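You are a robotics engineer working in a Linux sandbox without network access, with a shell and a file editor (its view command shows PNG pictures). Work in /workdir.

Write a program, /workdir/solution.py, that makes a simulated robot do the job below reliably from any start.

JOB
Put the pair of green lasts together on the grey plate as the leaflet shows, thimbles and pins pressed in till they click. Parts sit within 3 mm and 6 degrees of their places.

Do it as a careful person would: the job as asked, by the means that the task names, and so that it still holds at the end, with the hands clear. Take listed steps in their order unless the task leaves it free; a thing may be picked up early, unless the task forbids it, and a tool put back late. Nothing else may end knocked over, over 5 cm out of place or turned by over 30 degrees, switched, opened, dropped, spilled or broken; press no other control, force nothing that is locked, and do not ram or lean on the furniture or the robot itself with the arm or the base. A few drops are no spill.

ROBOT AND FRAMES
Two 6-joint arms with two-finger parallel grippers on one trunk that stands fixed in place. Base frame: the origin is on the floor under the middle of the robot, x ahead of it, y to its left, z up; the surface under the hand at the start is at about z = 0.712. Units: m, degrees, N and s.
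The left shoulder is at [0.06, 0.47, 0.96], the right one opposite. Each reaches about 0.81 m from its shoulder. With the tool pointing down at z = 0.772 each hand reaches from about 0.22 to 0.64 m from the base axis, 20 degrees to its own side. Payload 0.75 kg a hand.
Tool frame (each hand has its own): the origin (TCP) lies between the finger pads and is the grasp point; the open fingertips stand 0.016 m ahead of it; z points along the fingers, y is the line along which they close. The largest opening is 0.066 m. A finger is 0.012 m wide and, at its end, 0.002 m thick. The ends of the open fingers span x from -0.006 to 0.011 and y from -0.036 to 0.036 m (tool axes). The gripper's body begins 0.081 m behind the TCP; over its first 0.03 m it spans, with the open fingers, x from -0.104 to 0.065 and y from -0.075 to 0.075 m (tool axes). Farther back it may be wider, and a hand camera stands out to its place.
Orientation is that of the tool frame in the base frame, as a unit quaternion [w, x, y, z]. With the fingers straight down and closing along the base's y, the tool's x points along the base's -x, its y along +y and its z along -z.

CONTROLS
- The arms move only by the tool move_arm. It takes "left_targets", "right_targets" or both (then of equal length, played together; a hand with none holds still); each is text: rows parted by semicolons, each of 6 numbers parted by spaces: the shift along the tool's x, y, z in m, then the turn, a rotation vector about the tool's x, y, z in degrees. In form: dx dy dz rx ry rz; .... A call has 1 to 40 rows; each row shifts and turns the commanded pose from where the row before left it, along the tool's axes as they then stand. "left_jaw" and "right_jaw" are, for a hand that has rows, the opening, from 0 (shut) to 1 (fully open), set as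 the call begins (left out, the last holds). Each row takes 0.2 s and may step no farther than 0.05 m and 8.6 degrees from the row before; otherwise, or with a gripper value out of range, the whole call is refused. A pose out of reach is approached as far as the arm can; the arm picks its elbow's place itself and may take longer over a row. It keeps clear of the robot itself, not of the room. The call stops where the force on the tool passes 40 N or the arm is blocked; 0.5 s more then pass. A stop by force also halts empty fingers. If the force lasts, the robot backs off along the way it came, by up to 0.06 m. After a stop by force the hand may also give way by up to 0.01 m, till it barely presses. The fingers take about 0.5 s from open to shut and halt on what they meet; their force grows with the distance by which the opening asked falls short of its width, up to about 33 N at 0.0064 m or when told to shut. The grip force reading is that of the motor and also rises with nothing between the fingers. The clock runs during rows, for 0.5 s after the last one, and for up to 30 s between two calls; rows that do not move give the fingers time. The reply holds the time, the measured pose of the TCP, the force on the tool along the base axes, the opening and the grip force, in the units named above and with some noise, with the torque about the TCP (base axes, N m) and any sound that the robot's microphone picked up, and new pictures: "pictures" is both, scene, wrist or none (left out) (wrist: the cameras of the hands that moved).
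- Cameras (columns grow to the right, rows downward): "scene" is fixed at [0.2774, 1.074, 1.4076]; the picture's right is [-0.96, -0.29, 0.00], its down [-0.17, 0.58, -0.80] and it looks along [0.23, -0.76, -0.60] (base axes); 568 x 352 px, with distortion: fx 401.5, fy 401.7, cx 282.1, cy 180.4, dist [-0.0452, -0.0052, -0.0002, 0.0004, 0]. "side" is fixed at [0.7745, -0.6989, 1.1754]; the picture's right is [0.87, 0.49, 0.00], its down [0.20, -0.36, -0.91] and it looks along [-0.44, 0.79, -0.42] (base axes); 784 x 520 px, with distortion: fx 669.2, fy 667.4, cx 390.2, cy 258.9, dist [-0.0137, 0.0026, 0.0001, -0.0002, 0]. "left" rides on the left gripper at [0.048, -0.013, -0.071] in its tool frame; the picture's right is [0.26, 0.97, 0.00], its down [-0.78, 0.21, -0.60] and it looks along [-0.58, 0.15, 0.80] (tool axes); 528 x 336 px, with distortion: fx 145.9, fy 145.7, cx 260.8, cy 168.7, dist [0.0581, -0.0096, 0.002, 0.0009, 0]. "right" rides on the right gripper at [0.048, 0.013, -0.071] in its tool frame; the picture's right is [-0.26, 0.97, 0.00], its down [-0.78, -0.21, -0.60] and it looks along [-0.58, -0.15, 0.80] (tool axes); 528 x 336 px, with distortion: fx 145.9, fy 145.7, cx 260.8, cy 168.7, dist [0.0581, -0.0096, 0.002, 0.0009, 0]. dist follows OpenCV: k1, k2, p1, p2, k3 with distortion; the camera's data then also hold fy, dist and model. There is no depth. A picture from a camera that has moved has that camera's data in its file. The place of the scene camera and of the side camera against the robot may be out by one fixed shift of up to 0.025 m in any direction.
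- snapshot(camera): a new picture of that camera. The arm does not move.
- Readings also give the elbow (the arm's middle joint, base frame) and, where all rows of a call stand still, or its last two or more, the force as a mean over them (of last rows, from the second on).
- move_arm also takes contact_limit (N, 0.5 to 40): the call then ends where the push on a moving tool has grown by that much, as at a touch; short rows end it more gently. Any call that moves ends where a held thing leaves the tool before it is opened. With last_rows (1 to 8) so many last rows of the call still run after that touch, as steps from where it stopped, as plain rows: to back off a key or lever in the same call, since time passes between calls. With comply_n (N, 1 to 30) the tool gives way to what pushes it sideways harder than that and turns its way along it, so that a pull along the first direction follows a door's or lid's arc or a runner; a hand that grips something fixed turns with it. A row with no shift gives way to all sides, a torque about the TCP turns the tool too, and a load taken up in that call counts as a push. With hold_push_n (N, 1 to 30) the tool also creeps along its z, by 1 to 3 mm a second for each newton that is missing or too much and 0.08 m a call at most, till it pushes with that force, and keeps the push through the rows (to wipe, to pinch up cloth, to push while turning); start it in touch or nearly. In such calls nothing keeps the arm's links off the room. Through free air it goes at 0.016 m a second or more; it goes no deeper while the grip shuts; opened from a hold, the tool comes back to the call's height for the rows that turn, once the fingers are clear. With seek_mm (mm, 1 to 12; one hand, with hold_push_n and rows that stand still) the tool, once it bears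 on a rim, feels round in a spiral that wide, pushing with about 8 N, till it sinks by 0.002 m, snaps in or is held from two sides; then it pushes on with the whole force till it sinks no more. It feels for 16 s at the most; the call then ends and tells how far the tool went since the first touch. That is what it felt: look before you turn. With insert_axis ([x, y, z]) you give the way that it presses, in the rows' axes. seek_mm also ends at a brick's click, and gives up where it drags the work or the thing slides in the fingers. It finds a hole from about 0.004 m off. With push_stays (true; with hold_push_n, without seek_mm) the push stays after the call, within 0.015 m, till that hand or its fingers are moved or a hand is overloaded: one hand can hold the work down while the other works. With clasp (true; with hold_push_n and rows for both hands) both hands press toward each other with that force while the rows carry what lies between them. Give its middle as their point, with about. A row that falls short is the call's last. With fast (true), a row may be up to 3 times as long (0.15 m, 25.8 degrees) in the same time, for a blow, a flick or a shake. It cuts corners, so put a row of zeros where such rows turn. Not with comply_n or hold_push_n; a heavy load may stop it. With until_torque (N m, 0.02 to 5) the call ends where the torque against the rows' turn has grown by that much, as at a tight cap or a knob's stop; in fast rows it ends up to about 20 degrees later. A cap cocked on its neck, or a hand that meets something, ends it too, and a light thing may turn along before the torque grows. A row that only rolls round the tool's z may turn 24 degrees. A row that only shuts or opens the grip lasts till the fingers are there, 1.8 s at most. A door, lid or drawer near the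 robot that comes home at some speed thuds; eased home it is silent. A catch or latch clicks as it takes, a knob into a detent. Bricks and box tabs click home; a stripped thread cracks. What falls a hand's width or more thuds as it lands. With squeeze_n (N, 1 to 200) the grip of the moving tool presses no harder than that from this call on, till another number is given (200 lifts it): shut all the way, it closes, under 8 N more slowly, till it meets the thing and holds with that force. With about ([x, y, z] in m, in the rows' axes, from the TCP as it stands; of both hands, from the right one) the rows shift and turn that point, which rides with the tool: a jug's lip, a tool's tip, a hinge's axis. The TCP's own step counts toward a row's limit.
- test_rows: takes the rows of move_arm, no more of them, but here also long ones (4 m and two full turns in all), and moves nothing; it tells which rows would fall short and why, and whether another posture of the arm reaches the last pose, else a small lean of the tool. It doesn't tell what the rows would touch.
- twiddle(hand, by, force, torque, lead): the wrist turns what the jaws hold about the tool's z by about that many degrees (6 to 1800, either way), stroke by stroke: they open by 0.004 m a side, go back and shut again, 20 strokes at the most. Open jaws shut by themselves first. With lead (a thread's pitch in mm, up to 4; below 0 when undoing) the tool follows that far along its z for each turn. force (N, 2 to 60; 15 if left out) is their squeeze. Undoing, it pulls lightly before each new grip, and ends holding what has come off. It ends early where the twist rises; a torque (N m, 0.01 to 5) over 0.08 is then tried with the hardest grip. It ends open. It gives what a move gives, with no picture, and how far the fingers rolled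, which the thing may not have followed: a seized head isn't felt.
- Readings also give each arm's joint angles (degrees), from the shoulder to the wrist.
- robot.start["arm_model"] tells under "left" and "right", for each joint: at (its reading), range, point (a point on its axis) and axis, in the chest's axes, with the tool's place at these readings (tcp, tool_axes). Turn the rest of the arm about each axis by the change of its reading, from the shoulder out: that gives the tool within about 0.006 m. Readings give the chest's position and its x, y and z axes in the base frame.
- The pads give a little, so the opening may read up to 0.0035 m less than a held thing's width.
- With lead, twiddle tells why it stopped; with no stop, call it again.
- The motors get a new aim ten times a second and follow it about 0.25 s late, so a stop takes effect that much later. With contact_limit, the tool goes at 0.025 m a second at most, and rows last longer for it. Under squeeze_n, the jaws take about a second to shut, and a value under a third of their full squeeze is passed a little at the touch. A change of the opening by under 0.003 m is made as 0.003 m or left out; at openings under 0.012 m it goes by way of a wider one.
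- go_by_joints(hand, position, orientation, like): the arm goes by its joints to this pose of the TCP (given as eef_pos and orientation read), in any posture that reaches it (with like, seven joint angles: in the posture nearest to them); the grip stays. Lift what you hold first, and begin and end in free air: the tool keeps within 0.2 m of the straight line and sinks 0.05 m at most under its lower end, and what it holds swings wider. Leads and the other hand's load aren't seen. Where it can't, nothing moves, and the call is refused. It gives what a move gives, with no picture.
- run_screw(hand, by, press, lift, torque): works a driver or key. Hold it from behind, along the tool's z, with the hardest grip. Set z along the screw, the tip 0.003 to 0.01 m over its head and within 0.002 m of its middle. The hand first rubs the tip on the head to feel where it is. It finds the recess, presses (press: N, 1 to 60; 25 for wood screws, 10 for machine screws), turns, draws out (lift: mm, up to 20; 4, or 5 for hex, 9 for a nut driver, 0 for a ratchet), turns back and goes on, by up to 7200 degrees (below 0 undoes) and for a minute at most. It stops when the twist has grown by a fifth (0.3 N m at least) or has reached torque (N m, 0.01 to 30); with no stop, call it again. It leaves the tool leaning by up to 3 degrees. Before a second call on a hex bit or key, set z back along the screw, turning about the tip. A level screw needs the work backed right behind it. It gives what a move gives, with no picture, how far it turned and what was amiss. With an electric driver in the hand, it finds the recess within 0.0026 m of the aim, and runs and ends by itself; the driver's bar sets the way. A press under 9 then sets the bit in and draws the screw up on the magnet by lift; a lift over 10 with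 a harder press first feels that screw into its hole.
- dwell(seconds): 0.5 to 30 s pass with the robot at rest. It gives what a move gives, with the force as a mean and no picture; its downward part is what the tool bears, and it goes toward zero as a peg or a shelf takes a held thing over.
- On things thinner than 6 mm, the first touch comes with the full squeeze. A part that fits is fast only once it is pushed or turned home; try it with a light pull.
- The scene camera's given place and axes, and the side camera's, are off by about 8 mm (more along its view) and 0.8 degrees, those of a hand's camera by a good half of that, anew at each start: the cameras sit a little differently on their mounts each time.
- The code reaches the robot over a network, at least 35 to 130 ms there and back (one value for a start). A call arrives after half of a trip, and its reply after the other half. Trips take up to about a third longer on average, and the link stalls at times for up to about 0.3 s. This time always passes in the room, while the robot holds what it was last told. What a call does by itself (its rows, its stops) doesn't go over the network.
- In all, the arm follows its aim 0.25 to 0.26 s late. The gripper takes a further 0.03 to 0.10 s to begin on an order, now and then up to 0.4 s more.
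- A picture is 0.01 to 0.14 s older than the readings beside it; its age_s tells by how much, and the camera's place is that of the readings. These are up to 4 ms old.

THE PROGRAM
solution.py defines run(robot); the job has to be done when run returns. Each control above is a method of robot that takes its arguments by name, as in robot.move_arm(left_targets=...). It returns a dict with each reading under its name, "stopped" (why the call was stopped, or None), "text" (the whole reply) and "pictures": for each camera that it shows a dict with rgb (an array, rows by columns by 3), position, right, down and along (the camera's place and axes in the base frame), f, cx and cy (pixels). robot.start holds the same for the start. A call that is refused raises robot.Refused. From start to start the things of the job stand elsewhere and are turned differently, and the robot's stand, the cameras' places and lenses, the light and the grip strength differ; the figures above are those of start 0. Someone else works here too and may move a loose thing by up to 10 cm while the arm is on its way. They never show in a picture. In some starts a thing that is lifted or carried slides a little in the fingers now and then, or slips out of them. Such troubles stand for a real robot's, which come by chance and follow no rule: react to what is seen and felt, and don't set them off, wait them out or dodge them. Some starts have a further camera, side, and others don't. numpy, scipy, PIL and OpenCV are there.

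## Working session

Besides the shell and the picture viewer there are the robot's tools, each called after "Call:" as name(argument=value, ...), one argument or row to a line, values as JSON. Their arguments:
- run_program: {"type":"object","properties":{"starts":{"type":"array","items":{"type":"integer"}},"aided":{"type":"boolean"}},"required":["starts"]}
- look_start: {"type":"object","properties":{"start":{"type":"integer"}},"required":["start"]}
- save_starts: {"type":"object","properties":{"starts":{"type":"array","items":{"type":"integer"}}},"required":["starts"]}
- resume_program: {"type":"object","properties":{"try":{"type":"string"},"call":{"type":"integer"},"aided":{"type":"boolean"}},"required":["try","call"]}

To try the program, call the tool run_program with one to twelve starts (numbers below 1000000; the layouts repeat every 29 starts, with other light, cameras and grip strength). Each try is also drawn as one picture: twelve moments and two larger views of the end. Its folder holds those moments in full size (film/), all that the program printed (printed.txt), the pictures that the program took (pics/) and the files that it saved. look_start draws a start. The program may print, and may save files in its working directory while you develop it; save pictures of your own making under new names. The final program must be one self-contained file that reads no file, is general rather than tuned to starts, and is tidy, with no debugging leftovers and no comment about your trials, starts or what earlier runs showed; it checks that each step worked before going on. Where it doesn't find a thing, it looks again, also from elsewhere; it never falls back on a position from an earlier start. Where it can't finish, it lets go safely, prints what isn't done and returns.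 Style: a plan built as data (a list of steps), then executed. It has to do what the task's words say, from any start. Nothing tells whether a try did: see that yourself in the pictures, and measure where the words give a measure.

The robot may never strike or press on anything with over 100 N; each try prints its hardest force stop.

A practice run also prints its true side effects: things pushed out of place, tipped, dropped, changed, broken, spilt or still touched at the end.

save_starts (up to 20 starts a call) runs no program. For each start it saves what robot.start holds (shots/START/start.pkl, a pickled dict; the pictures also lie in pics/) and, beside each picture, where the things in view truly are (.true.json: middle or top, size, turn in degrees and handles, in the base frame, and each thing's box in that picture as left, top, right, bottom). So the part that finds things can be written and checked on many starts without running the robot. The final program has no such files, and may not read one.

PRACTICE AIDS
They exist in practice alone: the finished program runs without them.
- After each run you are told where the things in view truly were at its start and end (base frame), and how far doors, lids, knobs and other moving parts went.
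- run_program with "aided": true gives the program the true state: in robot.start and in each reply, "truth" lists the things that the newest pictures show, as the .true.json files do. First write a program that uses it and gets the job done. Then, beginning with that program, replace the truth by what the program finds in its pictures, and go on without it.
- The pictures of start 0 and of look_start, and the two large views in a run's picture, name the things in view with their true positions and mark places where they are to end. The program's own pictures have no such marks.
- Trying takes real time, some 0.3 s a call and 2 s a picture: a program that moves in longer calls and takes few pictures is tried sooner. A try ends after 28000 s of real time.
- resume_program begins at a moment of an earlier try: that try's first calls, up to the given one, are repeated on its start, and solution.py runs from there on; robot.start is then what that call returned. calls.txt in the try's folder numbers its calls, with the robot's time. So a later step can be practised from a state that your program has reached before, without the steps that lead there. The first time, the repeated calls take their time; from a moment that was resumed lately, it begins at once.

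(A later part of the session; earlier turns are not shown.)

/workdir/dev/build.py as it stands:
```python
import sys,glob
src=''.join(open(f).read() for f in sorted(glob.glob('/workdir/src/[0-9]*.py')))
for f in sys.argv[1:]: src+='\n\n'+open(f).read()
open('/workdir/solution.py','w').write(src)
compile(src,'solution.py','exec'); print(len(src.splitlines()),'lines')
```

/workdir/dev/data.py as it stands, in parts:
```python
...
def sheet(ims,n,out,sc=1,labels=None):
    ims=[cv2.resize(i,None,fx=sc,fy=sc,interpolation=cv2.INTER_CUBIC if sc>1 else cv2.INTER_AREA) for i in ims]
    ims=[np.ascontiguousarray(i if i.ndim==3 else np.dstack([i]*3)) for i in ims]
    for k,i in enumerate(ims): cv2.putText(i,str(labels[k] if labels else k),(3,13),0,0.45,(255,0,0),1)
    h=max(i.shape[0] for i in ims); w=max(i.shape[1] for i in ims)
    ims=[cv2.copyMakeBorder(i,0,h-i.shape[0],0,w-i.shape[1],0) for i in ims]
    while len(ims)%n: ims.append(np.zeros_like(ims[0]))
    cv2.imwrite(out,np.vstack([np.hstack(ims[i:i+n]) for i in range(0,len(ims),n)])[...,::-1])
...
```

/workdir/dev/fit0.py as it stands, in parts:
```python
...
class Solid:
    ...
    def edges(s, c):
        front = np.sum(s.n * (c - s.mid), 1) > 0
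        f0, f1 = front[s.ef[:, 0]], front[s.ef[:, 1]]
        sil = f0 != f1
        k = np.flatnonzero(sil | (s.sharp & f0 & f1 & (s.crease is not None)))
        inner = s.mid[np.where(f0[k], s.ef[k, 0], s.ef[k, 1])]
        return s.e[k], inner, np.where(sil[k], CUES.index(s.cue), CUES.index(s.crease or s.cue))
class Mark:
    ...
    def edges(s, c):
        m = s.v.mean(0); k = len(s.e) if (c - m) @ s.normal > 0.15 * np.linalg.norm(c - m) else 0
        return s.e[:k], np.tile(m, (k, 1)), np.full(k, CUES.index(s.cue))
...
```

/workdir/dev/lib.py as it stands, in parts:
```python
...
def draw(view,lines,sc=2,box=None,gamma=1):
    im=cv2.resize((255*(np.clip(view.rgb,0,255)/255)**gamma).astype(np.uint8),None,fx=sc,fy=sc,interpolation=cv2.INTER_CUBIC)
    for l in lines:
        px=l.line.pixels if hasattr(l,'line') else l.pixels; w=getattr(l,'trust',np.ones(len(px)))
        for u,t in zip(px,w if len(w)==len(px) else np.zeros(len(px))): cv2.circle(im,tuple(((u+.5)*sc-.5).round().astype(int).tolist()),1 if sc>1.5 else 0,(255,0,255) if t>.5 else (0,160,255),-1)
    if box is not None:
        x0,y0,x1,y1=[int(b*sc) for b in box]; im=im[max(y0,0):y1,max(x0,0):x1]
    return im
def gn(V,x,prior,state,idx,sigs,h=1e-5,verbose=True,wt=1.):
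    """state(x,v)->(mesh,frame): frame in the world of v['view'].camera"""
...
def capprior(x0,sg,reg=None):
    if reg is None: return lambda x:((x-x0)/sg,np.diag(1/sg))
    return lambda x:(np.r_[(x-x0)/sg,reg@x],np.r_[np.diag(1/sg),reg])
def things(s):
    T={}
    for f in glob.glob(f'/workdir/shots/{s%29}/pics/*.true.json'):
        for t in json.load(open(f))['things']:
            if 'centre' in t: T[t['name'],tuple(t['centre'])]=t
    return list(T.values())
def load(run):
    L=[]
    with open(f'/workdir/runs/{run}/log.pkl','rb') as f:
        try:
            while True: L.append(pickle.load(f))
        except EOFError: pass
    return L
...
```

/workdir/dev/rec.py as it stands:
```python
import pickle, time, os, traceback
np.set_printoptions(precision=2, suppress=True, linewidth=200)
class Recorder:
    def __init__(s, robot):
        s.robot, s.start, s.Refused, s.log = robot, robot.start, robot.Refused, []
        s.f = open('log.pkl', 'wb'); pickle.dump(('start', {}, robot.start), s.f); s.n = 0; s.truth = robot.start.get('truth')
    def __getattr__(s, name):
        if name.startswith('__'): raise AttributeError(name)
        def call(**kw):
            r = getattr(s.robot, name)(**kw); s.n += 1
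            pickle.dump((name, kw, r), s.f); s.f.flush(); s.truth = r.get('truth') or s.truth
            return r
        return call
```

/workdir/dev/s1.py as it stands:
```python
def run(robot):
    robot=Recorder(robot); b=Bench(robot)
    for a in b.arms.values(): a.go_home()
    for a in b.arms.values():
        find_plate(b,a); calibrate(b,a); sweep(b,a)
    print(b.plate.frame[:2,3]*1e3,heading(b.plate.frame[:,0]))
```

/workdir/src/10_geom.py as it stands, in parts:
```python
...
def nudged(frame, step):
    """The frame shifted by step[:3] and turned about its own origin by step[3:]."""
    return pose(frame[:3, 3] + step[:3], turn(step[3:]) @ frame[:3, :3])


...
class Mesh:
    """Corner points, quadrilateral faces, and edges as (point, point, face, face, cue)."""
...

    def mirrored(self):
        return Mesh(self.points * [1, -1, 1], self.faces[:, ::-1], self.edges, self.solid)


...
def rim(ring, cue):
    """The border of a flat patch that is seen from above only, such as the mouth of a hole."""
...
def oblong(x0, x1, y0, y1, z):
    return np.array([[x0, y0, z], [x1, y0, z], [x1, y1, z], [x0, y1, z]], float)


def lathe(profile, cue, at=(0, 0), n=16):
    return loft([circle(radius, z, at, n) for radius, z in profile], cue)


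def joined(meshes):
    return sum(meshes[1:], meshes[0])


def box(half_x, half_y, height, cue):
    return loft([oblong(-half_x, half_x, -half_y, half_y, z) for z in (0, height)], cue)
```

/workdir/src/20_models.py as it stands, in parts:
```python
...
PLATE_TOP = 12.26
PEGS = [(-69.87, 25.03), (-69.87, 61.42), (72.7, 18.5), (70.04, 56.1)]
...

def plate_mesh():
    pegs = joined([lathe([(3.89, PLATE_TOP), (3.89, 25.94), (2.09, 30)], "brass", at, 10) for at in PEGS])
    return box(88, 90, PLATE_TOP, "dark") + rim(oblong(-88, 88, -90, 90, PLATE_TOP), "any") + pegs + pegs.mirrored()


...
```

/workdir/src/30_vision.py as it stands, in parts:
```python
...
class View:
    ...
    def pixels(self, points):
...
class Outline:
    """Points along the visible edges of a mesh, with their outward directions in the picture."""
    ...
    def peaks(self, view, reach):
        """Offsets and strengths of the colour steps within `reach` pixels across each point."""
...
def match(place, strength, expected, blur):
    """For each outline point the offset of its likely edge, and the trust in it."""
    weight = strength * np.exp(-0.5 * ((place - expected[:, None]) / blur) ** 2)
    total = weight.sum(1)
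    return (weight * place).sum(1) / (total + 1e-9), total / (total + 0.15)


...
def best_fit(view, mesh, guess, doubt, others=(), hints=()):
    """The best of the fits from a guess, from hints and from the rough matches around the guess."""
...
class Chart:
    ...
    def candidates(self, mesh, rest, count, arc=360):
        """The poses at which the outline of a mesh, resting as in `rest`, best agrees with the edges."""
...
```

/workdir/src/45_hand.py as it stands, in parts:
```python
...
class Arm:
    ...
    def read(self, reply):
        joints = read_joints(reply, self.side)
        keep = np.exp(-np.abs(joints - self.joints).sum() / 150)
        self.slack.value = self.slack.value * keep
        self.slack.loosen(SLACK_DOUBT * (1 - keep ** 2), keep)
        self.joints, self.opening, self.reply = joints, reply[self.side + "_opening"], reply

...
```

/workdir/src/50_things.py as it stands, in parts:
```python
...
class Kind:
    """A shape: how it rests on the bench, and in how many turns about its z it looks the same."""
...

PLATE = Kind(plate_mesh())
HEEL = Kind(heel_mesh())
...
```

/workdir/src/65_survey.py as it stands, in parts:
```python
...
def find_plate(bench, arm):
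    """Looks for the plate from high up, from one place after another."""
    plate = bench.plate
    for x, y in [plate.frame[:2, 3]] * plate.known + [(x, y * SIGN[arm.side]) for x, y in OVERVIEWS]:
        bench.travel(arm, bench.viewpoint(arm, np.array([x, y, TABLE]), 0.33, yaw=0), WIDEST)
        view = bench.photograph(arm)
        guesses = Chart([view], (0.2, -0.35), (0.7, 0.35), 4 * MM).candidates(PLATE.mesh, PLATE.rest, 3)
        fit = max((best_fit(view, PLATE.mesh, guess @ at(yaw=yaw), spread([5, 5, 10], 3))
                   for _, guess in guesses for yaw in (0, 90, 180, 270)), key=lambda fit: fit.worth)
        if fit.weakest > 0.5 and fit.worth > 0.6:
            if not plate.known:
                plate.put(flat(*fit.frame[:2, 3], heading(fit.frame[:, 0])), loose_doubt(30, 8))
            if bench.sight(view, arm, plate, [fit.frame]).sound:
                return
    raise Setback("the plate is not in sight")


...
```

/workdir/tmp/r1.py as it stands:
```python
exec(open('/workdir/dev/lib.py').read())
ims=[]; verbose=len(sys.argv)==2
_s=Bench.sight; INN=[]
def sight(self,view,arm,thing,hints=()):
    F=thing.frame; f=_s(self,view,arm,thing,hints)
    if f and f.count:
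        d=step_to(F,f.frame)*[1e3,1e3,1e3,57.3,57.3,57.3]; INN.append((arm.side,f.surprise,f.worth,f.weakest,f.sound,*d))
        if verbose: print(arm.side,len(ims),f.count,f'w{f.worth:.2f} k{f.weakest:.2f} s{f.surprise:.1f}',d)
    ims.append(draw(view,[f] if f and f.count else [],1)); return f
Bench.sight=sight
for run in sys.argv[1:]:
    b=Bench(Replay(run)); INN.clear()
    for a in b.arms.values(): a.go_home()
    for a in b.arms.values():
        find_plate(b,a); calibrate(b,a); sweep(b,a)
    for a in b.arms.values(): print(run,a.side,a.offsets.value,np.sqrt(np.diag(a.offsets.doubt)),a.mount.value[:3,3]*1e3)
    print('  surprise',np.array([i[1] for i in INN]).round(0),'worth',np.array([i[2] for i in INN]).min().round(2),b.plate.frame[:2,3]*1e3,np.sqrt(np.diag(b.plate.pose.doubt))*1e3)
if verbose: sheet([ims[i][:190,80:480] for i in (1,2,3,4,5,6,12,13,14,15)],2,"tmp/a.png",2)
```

```bash
cd /workdir; cat > tmp/p2.py <<'E'
exec(open('/workdir/dev/lib.py').read())
V=pickle.load(open('tmp/V.pkl','rb'))
def mesh_of(p):
    pegs = joined([lathe([(p[11], p[2]), (p[11], 25.94), (2.09, p[12])], "brass", a, 10) for a in np.reshape(p[3:11],(4,2))])
    return box(p[0], p[1], p[2], "dark") + rim(oblong(-p[0], p[0], -p[1], p[1], p[2]), "any") + pegs + pegs.mirrored()
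p0=np.r_[88,90,PLATE_TOP,np.ravel(PEGS),3.89,30]
for side in ('left','right'):
  W=[v for v in V if v['side']==side][:7]
  for k,v in enumerate(W): v['k']=k
  n=len(p0); x0=np.r_[p0*1e-3,np.zeros(6*len(W))]; sg=np.r_[np.array([3,.01,1]+[3]*8+[.5,.5])*1e-3,np.tile([.01]*3+[.05]*3,len(W))]
  cache={}
  def state(x,v):
    key=x[:n].tobytes()
    if key not in cache: cache[key]=mesh_of(x[:n]*1e3)
    return cache[key],nudged(v['frame'],x[n+6*v['k']:][:6])
  x,sd=gn(W,x0,capprior(x0,sg),state,lambda v:list(range(n))+list(range(n+6*v['k'],n+6*v['k']+6)),[3,3,2.5,2,1.5,1,.7,.7])
  print(p0); print(x[:n]*1e3); print(sd[:n]*1e3); print(x[n:].reshape(-1,6)*[1e3,1e3,1e3,57.3,57.3,57.3])
  sheet([draw(v['view'],[v['line']],2)[:380,160:960] for v in W[1:7]],2,f'tmp/{side}.png')
E
python3 tmp/p2.py
```

```text
rms 0.46 w 0.736
[ 88.    90.    12.26 -69.87  25.03 -69.87  61.42  72.7   18.5   70.04  56.1    3.89  30.  ]
[ 90.03  90.    12.51 -70.08  24.5  -69.1   60.69  72.1   18.1   70.35  56.47   3.64  30.67]
[0.07 0.01 0.28 0.11 0.1  0.12 0.11 0.15 0.1  0.17 0.11 0.04 0.29]
[[-1.75  0.14  0.45 -0.67  1.02 -0.  ]
 [-1.11  0.18 -1.55 -0.83  0.16 -0.33]
 [ 1.35 -0.11 -0.89  0.29  0.91  0.42]
 [-1.13 -1.11 -2.66 -0.47 -0.39 -0.46]
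 [ 4.11 -1.04  1.54  2.68  0.68 -0.08]
 [ 1.73 -0.3  -2.02 -0.87  1.73 -0.73]
 [ 0.27  0.39 -2.6  -0.57  0.72 -0.05]]
rms 0.412 w 0.771
[ 88.    90.    12.26 -69.87  25.03 -69.87  61.42  72.7   18.5   70.04  56.1    3.89  30.  ]
[ 89.61  90.    12.74 -68.99  25.15 -68.83  61.16  73.77  18.72  71.19  56.67   3.73  29.72]
[0.07 0.01 0.27 0.13 0.11 0.12 0.12 0.13 0.08 0.16 0.12 0.04 0.31]
[[-1.3   0.14  0.07 -0.64  0.4   0.01]
 [ 0.15  0.7  -2.42  0.91  1.27  0.71]
 [-1.46  1.24 -3.38  1.12 -1.02 -0.71]
 [ 0.25 -0.37 -1.57  0.65 -0.12  0.54]
 [ 0.44 -0.68 -3.45 -0.16  0.35  0.34]
 [-0.93 -0.05 -1.03  0.39 -0.02  0.01]
 [ 0.14 -0.1  -0.74 -0.95 -0.31  0.33]]
```

View /workdir/tmp/right.png

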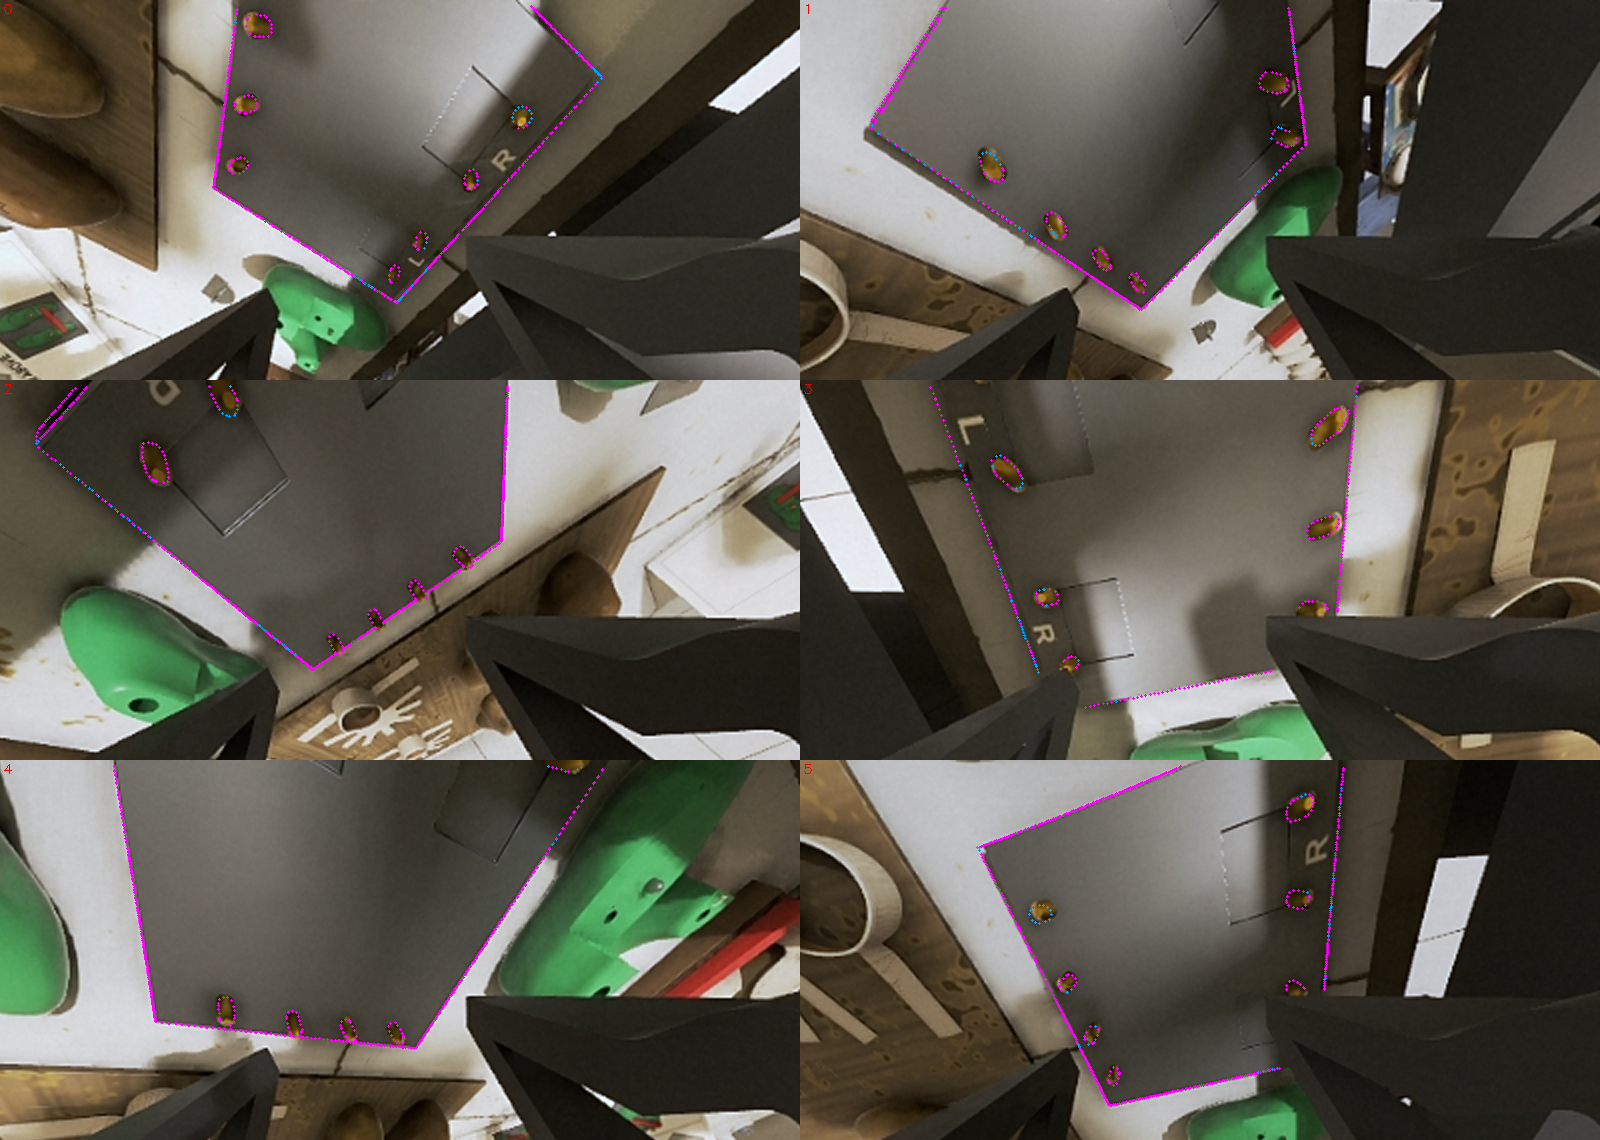

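```bash
cd /workdir; cat > tmp/p3.py <<'E'
exec(open('/workdir/dev/lib.py').read())
for s in (0,11,19,2,5):
    print(s,[ t for t in things(s) if 'pairing' in t['name']][:1])
E
python3 tmp/p3.py; ls tmp | head -100; cat dev/scan.py | head -60
```

```text
0 [{'name': 'pairing plate', 'centre': [0.454, 0.02, 0.727], 'size': [0.18, 0.176, 0.03], 'yaw': -90.0, 'tilt': 0, 'foot_top_z': [0.712, 0.742], 'box': [151, 80, 235, 163]}]
11 [{'name': 'pairing plate', 'centre': [0.354, 0.02, 0.727], 'size': [0.18, 0.176, 0.03], 'yaw': -90.0, 'tilt': 0, 'foot_top_z': [0.712, 0.742], 'box': [105, -4, 242, 111]}]
19 [{'name': 'pairing plate', 'centre': [0.304, 0.07, 0.727], 'size': [0.18, 0.176, 0.03], 'yaw': -90.0, 'tilt': 0, 'foot_top_z': [0.712, 0.742], 'box': [149, -2, 204, 21]}]
2 [{'name': 'pairing plate', 'centre': [0.454, 0.12, 0.727], 'size': [0.18, 0.176, 0.03], 'yaw': -90.0, 'tilt': 0, 'foot_top_z': [0.712, 0.742], 'box': [98, -4, 216, 124]}]
5 [{'name': 'pairing plate', 'centre': [0.404, -0.08, 0.727], 'size': [0.18, 0.176, 0.03], 'yaw': -90.0, 'tilt': 0, 'foot_top_z': [0.712, 0.742], 'box': [121, 7, 246, 149]}]
V.pkl
a-86.png
a.png
a86.png
b.png
c.png
cal_005_start0.pkl
cal_006_start11.pkl
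d.png
e.png
finger.pkl
finger.py
kin.py
last.pkl
last.py
last2.pkl
lay.py
lay2.py
lay3.py
lbody.png
left.png
ls.py
mounts.pkl
p1.py
p2.py
p3.py
plate.pkl
plate.py
plate2.pkl
plate2.py
r1.py
rbody.png
right.png
scene0.png
scene1.png
side0.png
side1.png
small.py
t.py
exec(open('/workdir/dev/lib.py').read())
from functools import lru_cache
import cams
def scans():
    out=[]
    for run in('006_start11','005_start0'):
        for v in cams.calibrated(run):
            if v['tag'] in('start','leaf'): continue
            v['view']=View(v['p'],pose(v['pc'],v['Rc'])); v['view'].free[v['mask']]=0; v['things']=v['r'].get('truth') or things(0); out.append(v)
    return out
def refine(build,th0,sth,items,sigs,reg=None,dcam=(.0015,.006),dobj=(.0005,.0005,.006),far=.2,box=(60,25,468,150),W=None,dz=None):
    """items: name->(key, frame_of(truth)); build(th,key)->mesh"""
    W=W or scans(); V=[];O=[];C=[];objs={}; N=len(th0); build=lru_cache(3000)(build)
    for v in W:
        for t in v['things']:
            if t['name'] not in items: continue
            c=np.array(t['centre']); uv=v['view'].pixels(c)
            if (c-v['pc'])@v['Rc'][:,2]<.02 or np.linalg.norm(c-v['pc'])>far or not(box[0]<uv[0]<box[2] and box[1]<uv[1]<box[3]): continue
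            key=(v['run'],t['name'],tuple(c))
            if key not in objs: objs[key]=len(O); O.append(items[t['name']][1](t))
            if not C or C[-1] is not v: C.append(v)
            V.append(dict(v,key=items[t['name']][0],o=objs[key],cam=len(C)-1,uv=uv))
    x=np.r_[th0,np.zeros(3*len(O)+6*len(C))]; M=N+3*len(O)
    for i,v in enumerate(C): x[M+6*i:][:6]=v.get('d',0)
    x0=x.copy()
    def state(x,v):
        e=x[N+3*v['o']:][:3]; cam=v['view'].camera
        return build(tuple(x[:N]),v['key']),cam@inverse(nudged(cam,x[M+6*v['cam']:][:6]))@nudged(O[v['o']],np.r_[e[:2],0,0,0,e[2]])
    sg=np.r_[sth,np.tile(dobj,len(O)),np.tile([dcam[0]]*3+[dcam[1]]*3,len(C))]
    if reg is not None: reg=np.c_[reg,np.zeros((len(reg),len(x)-N))]
    for v in V:
        mesh,T=state(x,v); cam=v['view'].camera; L=lever(T[:3,3]-cam[:3,3])
        f=best_fit(v['view'],mesh,T,L@spread(dcam[0]*1e3,dcam[1]/DEG)@L.T+spread(.3,.3))
        if f.quality>.3: x[M+6*v['cam']:][:6]=step_to(cam,nudged(O[v['o']],np.zeros(6))@inverse(f.frame)@cam)
    idx=lambda v:list(range(N))+list(range(N+3*v['o'],N+3*v['o']+3))+list(range(M+6*v['cam'],M+6*v['cam']+6))
    print(len(V),'sightings',len(O),'objects')
    x,s=gn(V,x,capprior(x0,sg,reg),state,idx,sigs)
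    print('objects',x[N:M].reshape(-1,3)*[1e3,1e3,57.3]); print('cams',(x[M:].reshape(-1,6)*[1e3,1e3,1e3,57.3,57.3,57.3]).std(0))
    for i,v in enumerate(C): v['dfit']=x[M+6*i:][:6]
    return x[:N],s[:N],V
def crops(V,r,sc,n,out,N=24):
    V=sorted(V,key=lambda v:-len(v['line'].cues))[:N]
    sheet([draw(v['view'],[v['line']],sc,(v['uv'][0]-r,v['uv'][1]-r,v['uv'][0]+r,v['uv'][1]+r)) for v in V],n,out,1,[v['i'] for v in V])
```

```bash
cd /workdir; python3 - <<'E'
import json,glob
for s in range(0,29,3):
  o=[]
  for c in ('left','scene','side'):
    try: j=json.load(open(f'/workdir/shots/{s}/pics/000_{c}.json')); o.append((c,j['f'],j['fy'],j['cx'],j['cy'],j['dist'][:2]))
    except Exception as e: pass
  print(s,o)
E
cat > tmp/p4.py <<'E'
exec(open('/workdir/dev/lib.py').read())
V=pickle.load(open('tmp/V.pkl','rb'))
from scipy.optimize import least_squares
for side in ('left','right'):
  W=[v for v in V if v['side']==side][:7]
  f0,c0,b0=W[0]['view'].focus.copy(),W[0]['view'].centre.copy(),np.array(W[0]['view'].bend)
  x=np.zeros(8+6*len(W)); sg=np.r_[.03,.03,3,3,.02,.01,.003,.003,np.tile([.01]*3+[.05]*3,len(W))]
  def setv(v,x): v['view'].focus=f0*(1+x[:2]); v['view'].centre=c0+x[2:4]; v['view'].bend=b0+x[4:8]
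  for sig in [3,3,2.5,2,1.5,1,1,.7,.7]:
    data=[]
    for k,v in enumerate(W):
      setv(v,x); l=Outline(v['view'],PLATE.mesh,nudged(v['frame'],x[8+6*k:][:6])); v['line']=l
      pos,st=l.peaks(v['view'],np.ceil(2.5*sig+1)); J=np.zeros((len(l.cues),len(x))); J[:,8+6*k:14+6*k]=l.rates
      for i in range(8):
        y=x.copy(); y[i]+=1e-5; setv(v,y); J[:,i]=((v['view'].pixels(l.points)-l.pixels)*l.across).sum(1)/1e-5
      setv(v,x); data.append((v,J,pos,st))
    dx=np.zeros(len(x))
    for it in range(5):
      H=np.diag(1/sg**2); b=-x/sg**2
      for v,J,pos,st in data:
        mu,w=match(pos,st,J@dx,sig); ww=w/sig**2*np.where(v['line'].cues==3,3,1); H=H+J.T@(J*ww[:,None]); b=b+J.T@(ww*mu); e=mu-J@dx; v['rms']=np.sqrt((w*e*e).sum()/w.sum()); v['w']=w.mean(); v['line'].trust=w
      dx=np.linalg.solve(H,b)
    x+=dx
  print(side,np.mean([v['rms'] for v in W]),np.mean([v['w'] for v in W]),x[:8]*[100,100,1,1,100,100,100,100]); print(np.sqrt(np.diag(np.linalg.inv(H)))[:8]*[100,100,1,1,100,100,100,100])
  sheet([draw(v['view'],[v['line']],2)[:380,160:960] for v in W[1:7]],2,f'tmp/{side}.png')
E
python3 tmp/p4.py
```

```text
0 [('left', 145.9, 145.7, 260.8, 168.7, [0.0581, -0.0096]), ('scene', 401.5, 401.7, 282.1, 180.4, [-0.0452, -0.0052]), ('side', 669.2, 667.4, 390.2, 258.9, [-0.0137, 0.0026])]
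3 [('left', 145.9, 145.7, 260.8, 168.7, [0.0581, -0.0096]), ('scene', 410.1, 410.4, 282.1, 180.4, [-0.0452, -0.0052]), ('side', 616.0, 614.4, 390.2, 258.9, [-0.0137, 0.0026])]
6 [('left', 145.9, 145.7, 260.8, 168.7, [0.0581, -0.0096]), ('scene', 409.3, 409.5, 282.1, 180.4, [-0.0452, -0.0052]), ('side', 689.2, 687.4, 390.2, 258.9, [-0.0137, 0.0026])]
9 [('left', 145.9, 145.7, 260.8, 168.7, [0.0581, -0.0096]), ('scene', 461.8, 462.1, 282.1, 180.4, [-0.0452, -0.0052]), ('side', 683.1, 681.3, 390.2, 258.9, [-0.0137, 0.0026])]
12 [('left', 145.9, 145.7, 260.8, 168.7, [0.0581, -0.0096]), ('scene', 439.9, 440.2, 282.1, 180.4, [-0.0452, -0.0052]), ('side', 625.7, 624.0, 390.2, 258.9, [-0.0137, 0.0026])]
15 [('left', 145.9, 145.7, 260.8, 168.7, [0.0581, -0.0096]), ('scene', 407.3, 407.5, 282.1, 180.4, [-0.0452, -0.0052]), ('side', 689.2, 687.4, 390.2, 258.9, [-0.0137, 0.0026])]
18 [('left', 145.9, 145.7, 260.8, 168.7, [0.0581, -0.0096]), ('scene', 404.0, 404.2, 282.1, 180.4, [-0.0452, -0.0052]), ('side', 689.2, 687.4, 390.2, 258.9, [-0.0137, 0.0026])]
21 [('left', 145.9, 145.7, 260.8, 168.7, [0.0581, -0.0096]), ('scene', 461.8, 462.1, 282.1, 180.4, [-0.0452, -0.0052]), ('side', 665.7, 663.9, 390.2, 258.9, [-0.0137, 0.0026])]
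24 [('left', 145.9, 145.7, 260.8, 168.7, [0.0581, -0.0096]), ('scene', 396.6, 396.8, 282.1, 180.4, [-0.0452, -0.0052]), ('side', 650.4, 648.6, 390.2, 258.9, [-0.0137, 0.0026])]
27 [('left', 145.9, 145.7, 260.8, 168.7, [0.0581, -0.0096]), ('scene', 461.8, 462.1, 282.1, 180.4, [-0.0452, -0.0052]), ('side', 641.0, 639.3, 390.2, 258.9, [-0.0137, 0.0026])]
left 0.5073563535224145 0.6986111742622377 [ 7.44  2.5   0.41  1.75  0.66  2.42 -0.81  0.12]
[0.29 0.41 0.48 0.68 0.44 0.23 0.21 0.14]
right 0.40172031382699097 0.7480393467264154 [ 2.87  2.37  0.4   0.03 -0.17  1.29  0.07  0.25]
[0.29 0.38 0.56 0.7  0.46 0.16 0.19 0.14]
```

View /workdir/tmp/left.png

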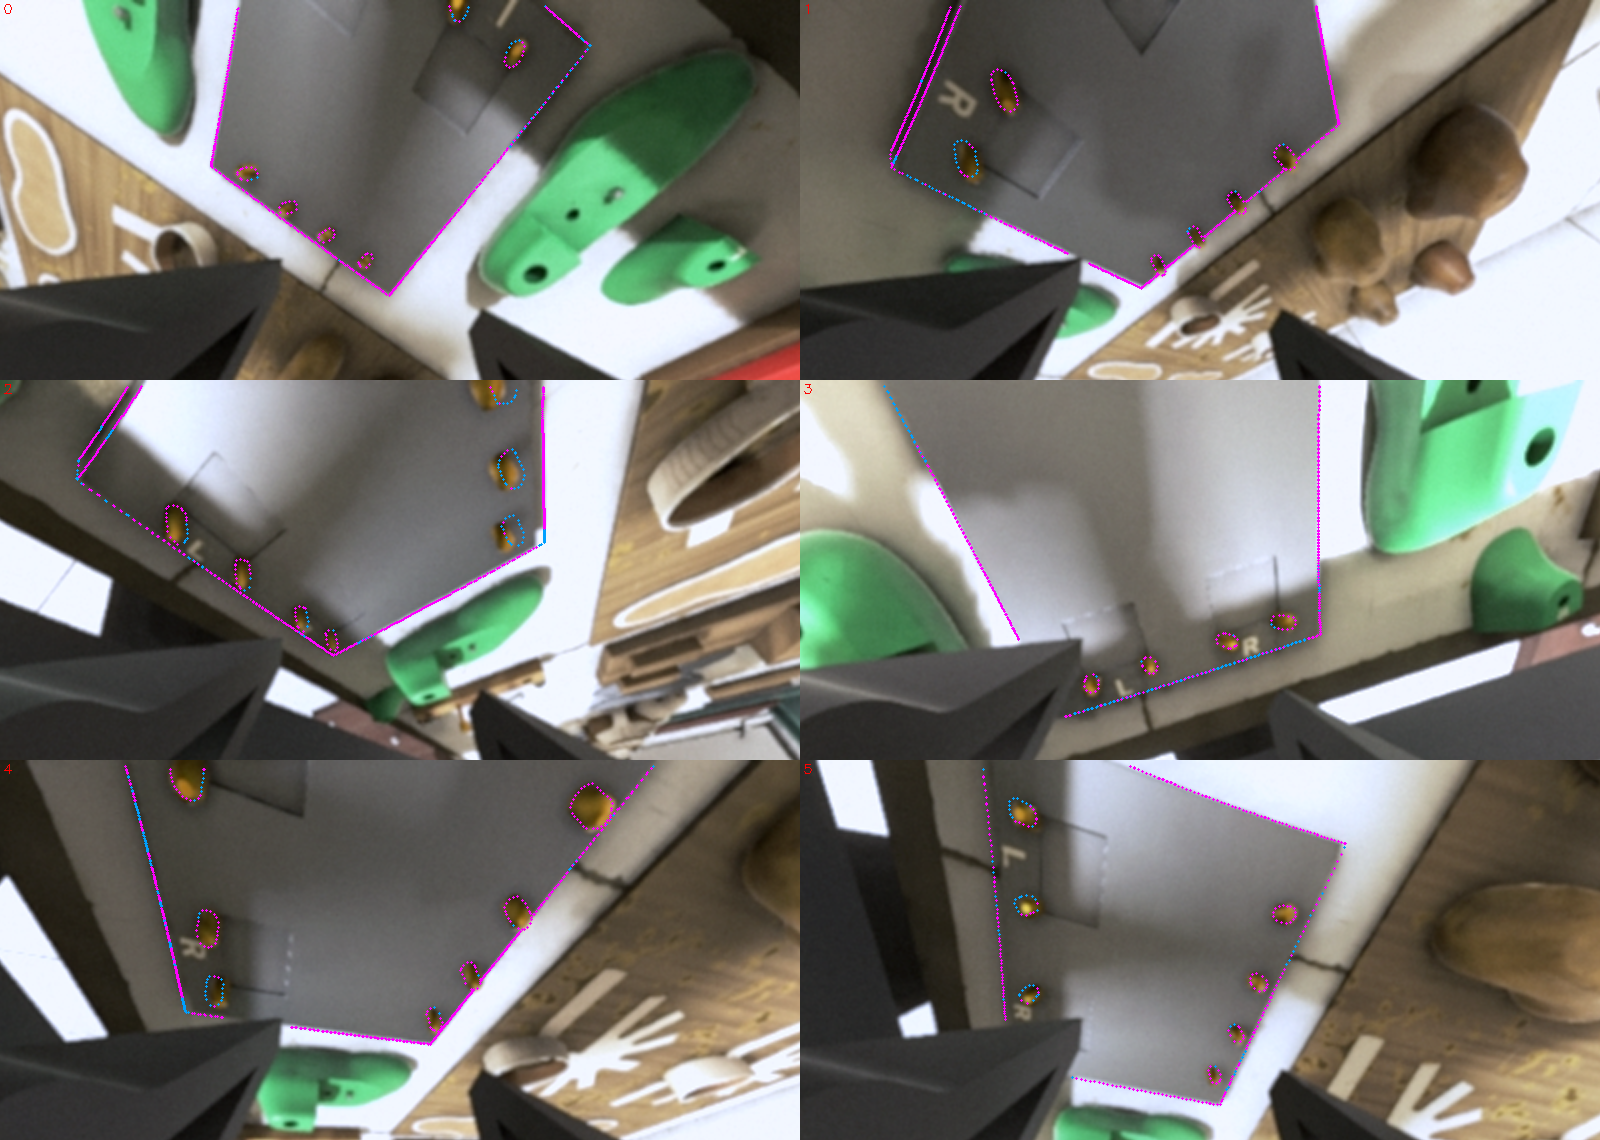

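```bash
cd /workdir; cat tmp/plate2.py; cat dev/cams.py
```

```text
import sys; sys.path.insert(0,'dev'); sys.path.insert(0,'tmp')
from fit0 import *
from plate import plate
th,P=pickle.load(open('tmp/plate.pkl','rb'))
VV=[];PP=[];MM=[];CC=[]
for run,c in(('006_start11',[.354,.02,.712]),('005_start0',[.454,.02,.712]),('004_start0',[.454,.02,.712])):
  V=views(run); M={s:fmask([v for v in V if v['side']==s]) for s in('left','right')}
  for i,v in enumerate(V):
    if v['tag'] not in('plate','pocket','start'): continue
    p=v['p']; best=None; m=plate(th); pegs=[s for s in m if s.cue=='brass']
    for trial in range(14):
        R=cam_R(p).T; t=R@(np.array(c)-p['position'])
        dR=rv(np.random.randn(3)*2); R=dR@R; t=dR@t+np.random.randn(3)*.004
        r=fit_pose(p,pegs,R,t,(12,9,6,4,3,2),M[v['side']],prior=(.02,.1))
        r=fit_pose(p,m,*r[:2],(2,1.5,1,.8,.8),M[v['side']],prior=(.02,.1))
        sc=r[2]+r[3]['w'][r[3]['cue']==3].mean() if r[2] else 0
        if best is None or sc>best[0]: best=sc,r
    print(i,round(best[0],2),end='; '); v['i']=i; v['c']=np.array(c)
    if best[0]>1.25: VV.append(v);PP.append(best[1][:2]);MM.append(M[v['side']])
th,s=bundle(VV,plate,th,[.003]*len(th),PP,MM,(1,1,.8,.8,.7,.7,.7))
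print('\n',th*1e3,[round(float(v['rms']),2) for v in VV])
pickle.dump((th,VV,PP),open('tmp/plate2.pkl','wb'))
from fit0 import *
from scipy.optimize import least_squares
import os
FING=np.array([[-.83,8.45,.49,2.41,16.35],[-10.95,14.43,3.09,14.07,-12],[-24.22,22.92,6.67,26.94,-50]])*1e-3
def fingers(o):
    out=[]
    for s in(-1,1):
        rings=[np.c_[rect(x0,x1,s*(o/2+y0),s*(o/2+y1)),[z]*4] for x0,x1,y0,y1,z in FING]
        out.append(Solid([np.tile(rings[0].mean(0),(4,1))]+rings+[np.tile(rings[-1].mean(0),(4,1))],'dark'))
    return out
def calibrated(run):
    f=f'/workdir/tmp/cal_{run}.pkl'; V=views(run)
    for i,v in enumerate(V): v['i']=i
    if not os.path.exists(f):
        th,VV,PP=pickle.load(open('/workdir/tmp/plate2.pkl','rb')); fx,G=pickle.load(open('/workdir/tmp/finger.pkl','rb')); st=int(run.split('start')[1]); out={}
        for side in('left','right'):
            g={11:0,0:2}[st]+(side=='right'); d=fx[13+6*g:][:6]; mR,mp=rvr(d[3:])@G[g][0],G[g][1]+d[:3]
            D=[(qfine(v['r'],side),v['c']-R.T@t,R.T) for v,(R,t) in zip(VV,PP) if v['side']==side and v['run'].endswith(f'start{st}') and v['tag']!='start']
            def cam(x,q):
                p,R=fk(side,q+x[:6]); return p+R@(mp+x[6:9]*1e-3),R@rv(x[9:12])@mR
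            def res(x):
                return np.r_[np.ravel([np.r_[(cam(x,q)[0]-pc)*1e3,logR(cam(x,q)[1]@Rc.T)*3] for q,pc,Rc in D]),x[:6]*.2,x[6:9]*1,x[9:12]*3]
            r=least_squares(res,np.zeros(12),loss='soft_l1'); e=r.fun[:6*len(D)].reshape(-1,6)/[1,1,1,3,3,3]; print(run,side,r.x.round(2),np.sqrt((e**2).mean(0)).round(2))
            for v in V:
                if v['side']==side: out[v['i']]=cam(r.x,qfine(v['r'],side))+(mR,mp)
        pickle.dump(out,open(f,'wb'))
    out=pickle.load(open(f,'rb')); M={s:fmask([v for v in V if v['side']==s]) for s in('left','right')}
    for v in V: v['pc'],v['Rc'],v['mR'],v['mp']=out[v['i']]; v['mask']=M[v['side']]
    return V
def truth(v,name,near=None):
    c=[t for t in v['r']['truth'] if t['name']==name]
    if near is not None: c.sort(key=lambda t:np.linalg.norm(np.array(t['centre'][:2])-near))
    return c[0] if c else None
def ortho_obj(v,c,yaw,x0,x1,y0,y1,z,res=.00025):
    X,Y=np.meshgrid(np.arange(x0,x1,res),np.arange(y1,y0,-res))
    P=np.stack([X,Y,np.full_like(X,z)],-1).reshape(-1,3)@Rz(yaw).T+[c[0],c[1],.712]
    uv=proj(v['p'],(P-v['pc'])@v['Rc']).reshape(*X.shape,2).astype(np.float32)
    im=cv2.remap(v['p']['rgb'],uv[...,0],uv[...,1],cv2.INTER_CUBIC)
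    for x in np.arange(np.ceil(x0*100),x1*100)/100: cv2.line(im,(int((x-x0)/res),0),(int((x-x0)/res),im.shape[0] if abs(x)<1e-6 else 8),(255,0,0))
    for y in np.arange(np.ceil(y0*100),y1*100)/100: cv2.line(im,(0,int((y1-y)/res)),(im.shape[1] if abs(y)<1e-6 else 8,int((y1-y)/res)),(255,0,0))
    return im
```

```bash
cd /workdir; python3 - <<'E'
import re
p='src/10_geom.py'; s=open(p).read()
s=s.replace('''    def mirrored(self):
''','''    def plain(self):
        """The same shape without edges to look for."""
        return Mesh(self.points, self.faces, self.edges[:0], self.solid)

    def mirrored(self):
''')
open(p,'w').write(s)
p='src/20_models.py'; s=open(p).read()
s=s.replace('''def plate_mesh():
    pegs = joined([lathe([(3.89, PLATE_TOP), (3.89, 25.94), (2.09, 30)], "brass", at, 10) for at in PEGS])
    return box(88, 90, PLATE_TOP, "dark") + rim(oblong(-88, 88, -90, 90, PLATE_TOP), "any") + pegs + pegs.mirrored()
''','''def plate_mesh(border):
    """The plate; its border serves to find it, but is too like its shadow to measure by."""
    pegs = joined([lathe([(3.89, PLATE_TOP), (3.89, 25.94), (2.09, 30)], "brass", at, 10) for at in PEGS])
    slab = box(88, 90, PLATE_TOP, "dark")
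    return (slab if border else slab.plain()) + pegs + pegs.mirrored()
''')
open(p,'w').write(s)
p='src/50_things.py'; s=open(p).read()
s=s.replace('PLATE = Kind(plate_mesh())','PLATE = Kind(plate_mesh(border=False))')
open(p,'w').write(s)
p='src/65_survey.py'; s=open(p).read()
s=s.replace('''    plate = bench.plate
    for x, y''','''    plate, bordered = bench.plate, plate_mesh(border=True)
    for x, y''').replace('candidates(PLATE.mesh,','candidates(bordered,').replace('best_fit(view, PLATE.mesh, guess','best_fit(view, bordered, guess')
open(p,'w').write(s)
E
time python3 tmp/r1.py 012_start19
```

```text
left 0 62 w0.68 k0.79 s0.3 [-1.12 -1.08  0.23  0.41 -0.91 -0.58]
left 1 70 w0.62 k0.72 s2.5 [-3.95 -4.1  -5.17  1.83  0.21 -0.53]
left 2 103 w0.71 k0.78 s1.4 [ 0.79 -0.67 -0.34  0.19 -0.15  0.52]
left 3 119 w0.64 k0.71 s2.9 [ 1.08  0.7  -2.08 -0.1  -0.64  0.54]
left 4 54 w0.61 k0.74 s3.6 [ 2.06 -0.18  1.24 -0.11 -0.04  0.33]
left 5 141 w0.70 k0.75 s0.6 [-0.1   0.55  0.17  0.03  0.05 -0.15]
left 6 98 w0.69 k0.76 s0.5 [ 0.55  0.5   0.25  0.04 -0.09  0.16]
left 7 55 w0.68 k0.81 s0.3 [ 0.38  0.12  0.29 -0.05 -0.03 -0.1 ]
left 8 47 w0.66 k0.80 s0.5 [ 0.83 -0.22 -0.12 -0.01 -0.04 -0.09]
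left 9 66 w0.67 k0.77 s0.4 [ 0.53 -0.39 -0.67  0.04  0.03 -0.03]
left 10 77 w0.63 k0.71 s0.2 [-0.09 -0.47 -0.53  0.04 -0.11 -0.  ]
right 11 59 w0.66 k0.77 s2.2 [ 0.53 11.53 -1.68  1.67  1.33 -2.47]
right 12 96 w0.67 k0.75 s1.0 [ 0.75  0.32  2.22 -0.2  -0.4   0.28]
right 13 100 w0.67 k0.77 s8.2 [-5.8   0.42 -2.89 -0.76 -0.05  0.04]
right 14 95 w0.67 k0.75 s1.6 [ 1.85  0.64  0.37  0.12 -0.19  0.27]
right 15 101 w0.71 k0.78 s1.4 [-0.42  1.52  0.39  0.05  0.06 -0.01]
right 16 70 w0.71 k0.82 s2.4 [-1.22 -1.11  0.34 -0.04  0.05 -0.04]
right 17 93 w0.66 k0.73 s1.1 [ 1.21  0.17  0.34  0.23 -0.21 -0.15]
right 18 68 w0.70 k0.81 s0.4 [ 0.72 -0.14 -0.04  0.06 -0.07 -0.09]
right 19 74 w0.71 k0.81 s0.7 [ 0.52  0.62 -0.78 -0.04 -0.09 -0.12]
right 20 80 w0.71 k0.80 s0.6 [ 0.66  1.12 -0.45  0.07 -0.09  0.05]
right 21 76 w0.67 k0.76 s0.6 [-0.1   1.9  -0.66  0.01  0.01  0.06]
012_start19 left [ 0.24 -0.54  0.5  -2.09 -1.34 -1.14] [0.24 0.29 0.45 0.19 0.23 0.35] [ 47.75 -18.9  -68.55]
012_start19 right [-0.18 -0.45  0.27 -0.1   0.88 -3.23] [0.23 0.26 0.44 0.21 0.24 0.36] [ 45.82  10.11 -74.94]
  surprise [0. 3. 1. 3. 4. 1. 1. 0. 0. 0. 0. 2. 1. 8. 2. 1. 2. 1. 0. 1. 1. 1.] worth 0.61 [304.16  65.42] [2.19 1.53 0.15 2.13 2.18 4.65]
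real	0m7.543s
user	0m11.693s
sys	0m0.451s
```

```bash
cd /workdir; python3 dev/build.py dev/rec.py dev/s1.py
```

```text
1084 lines
```

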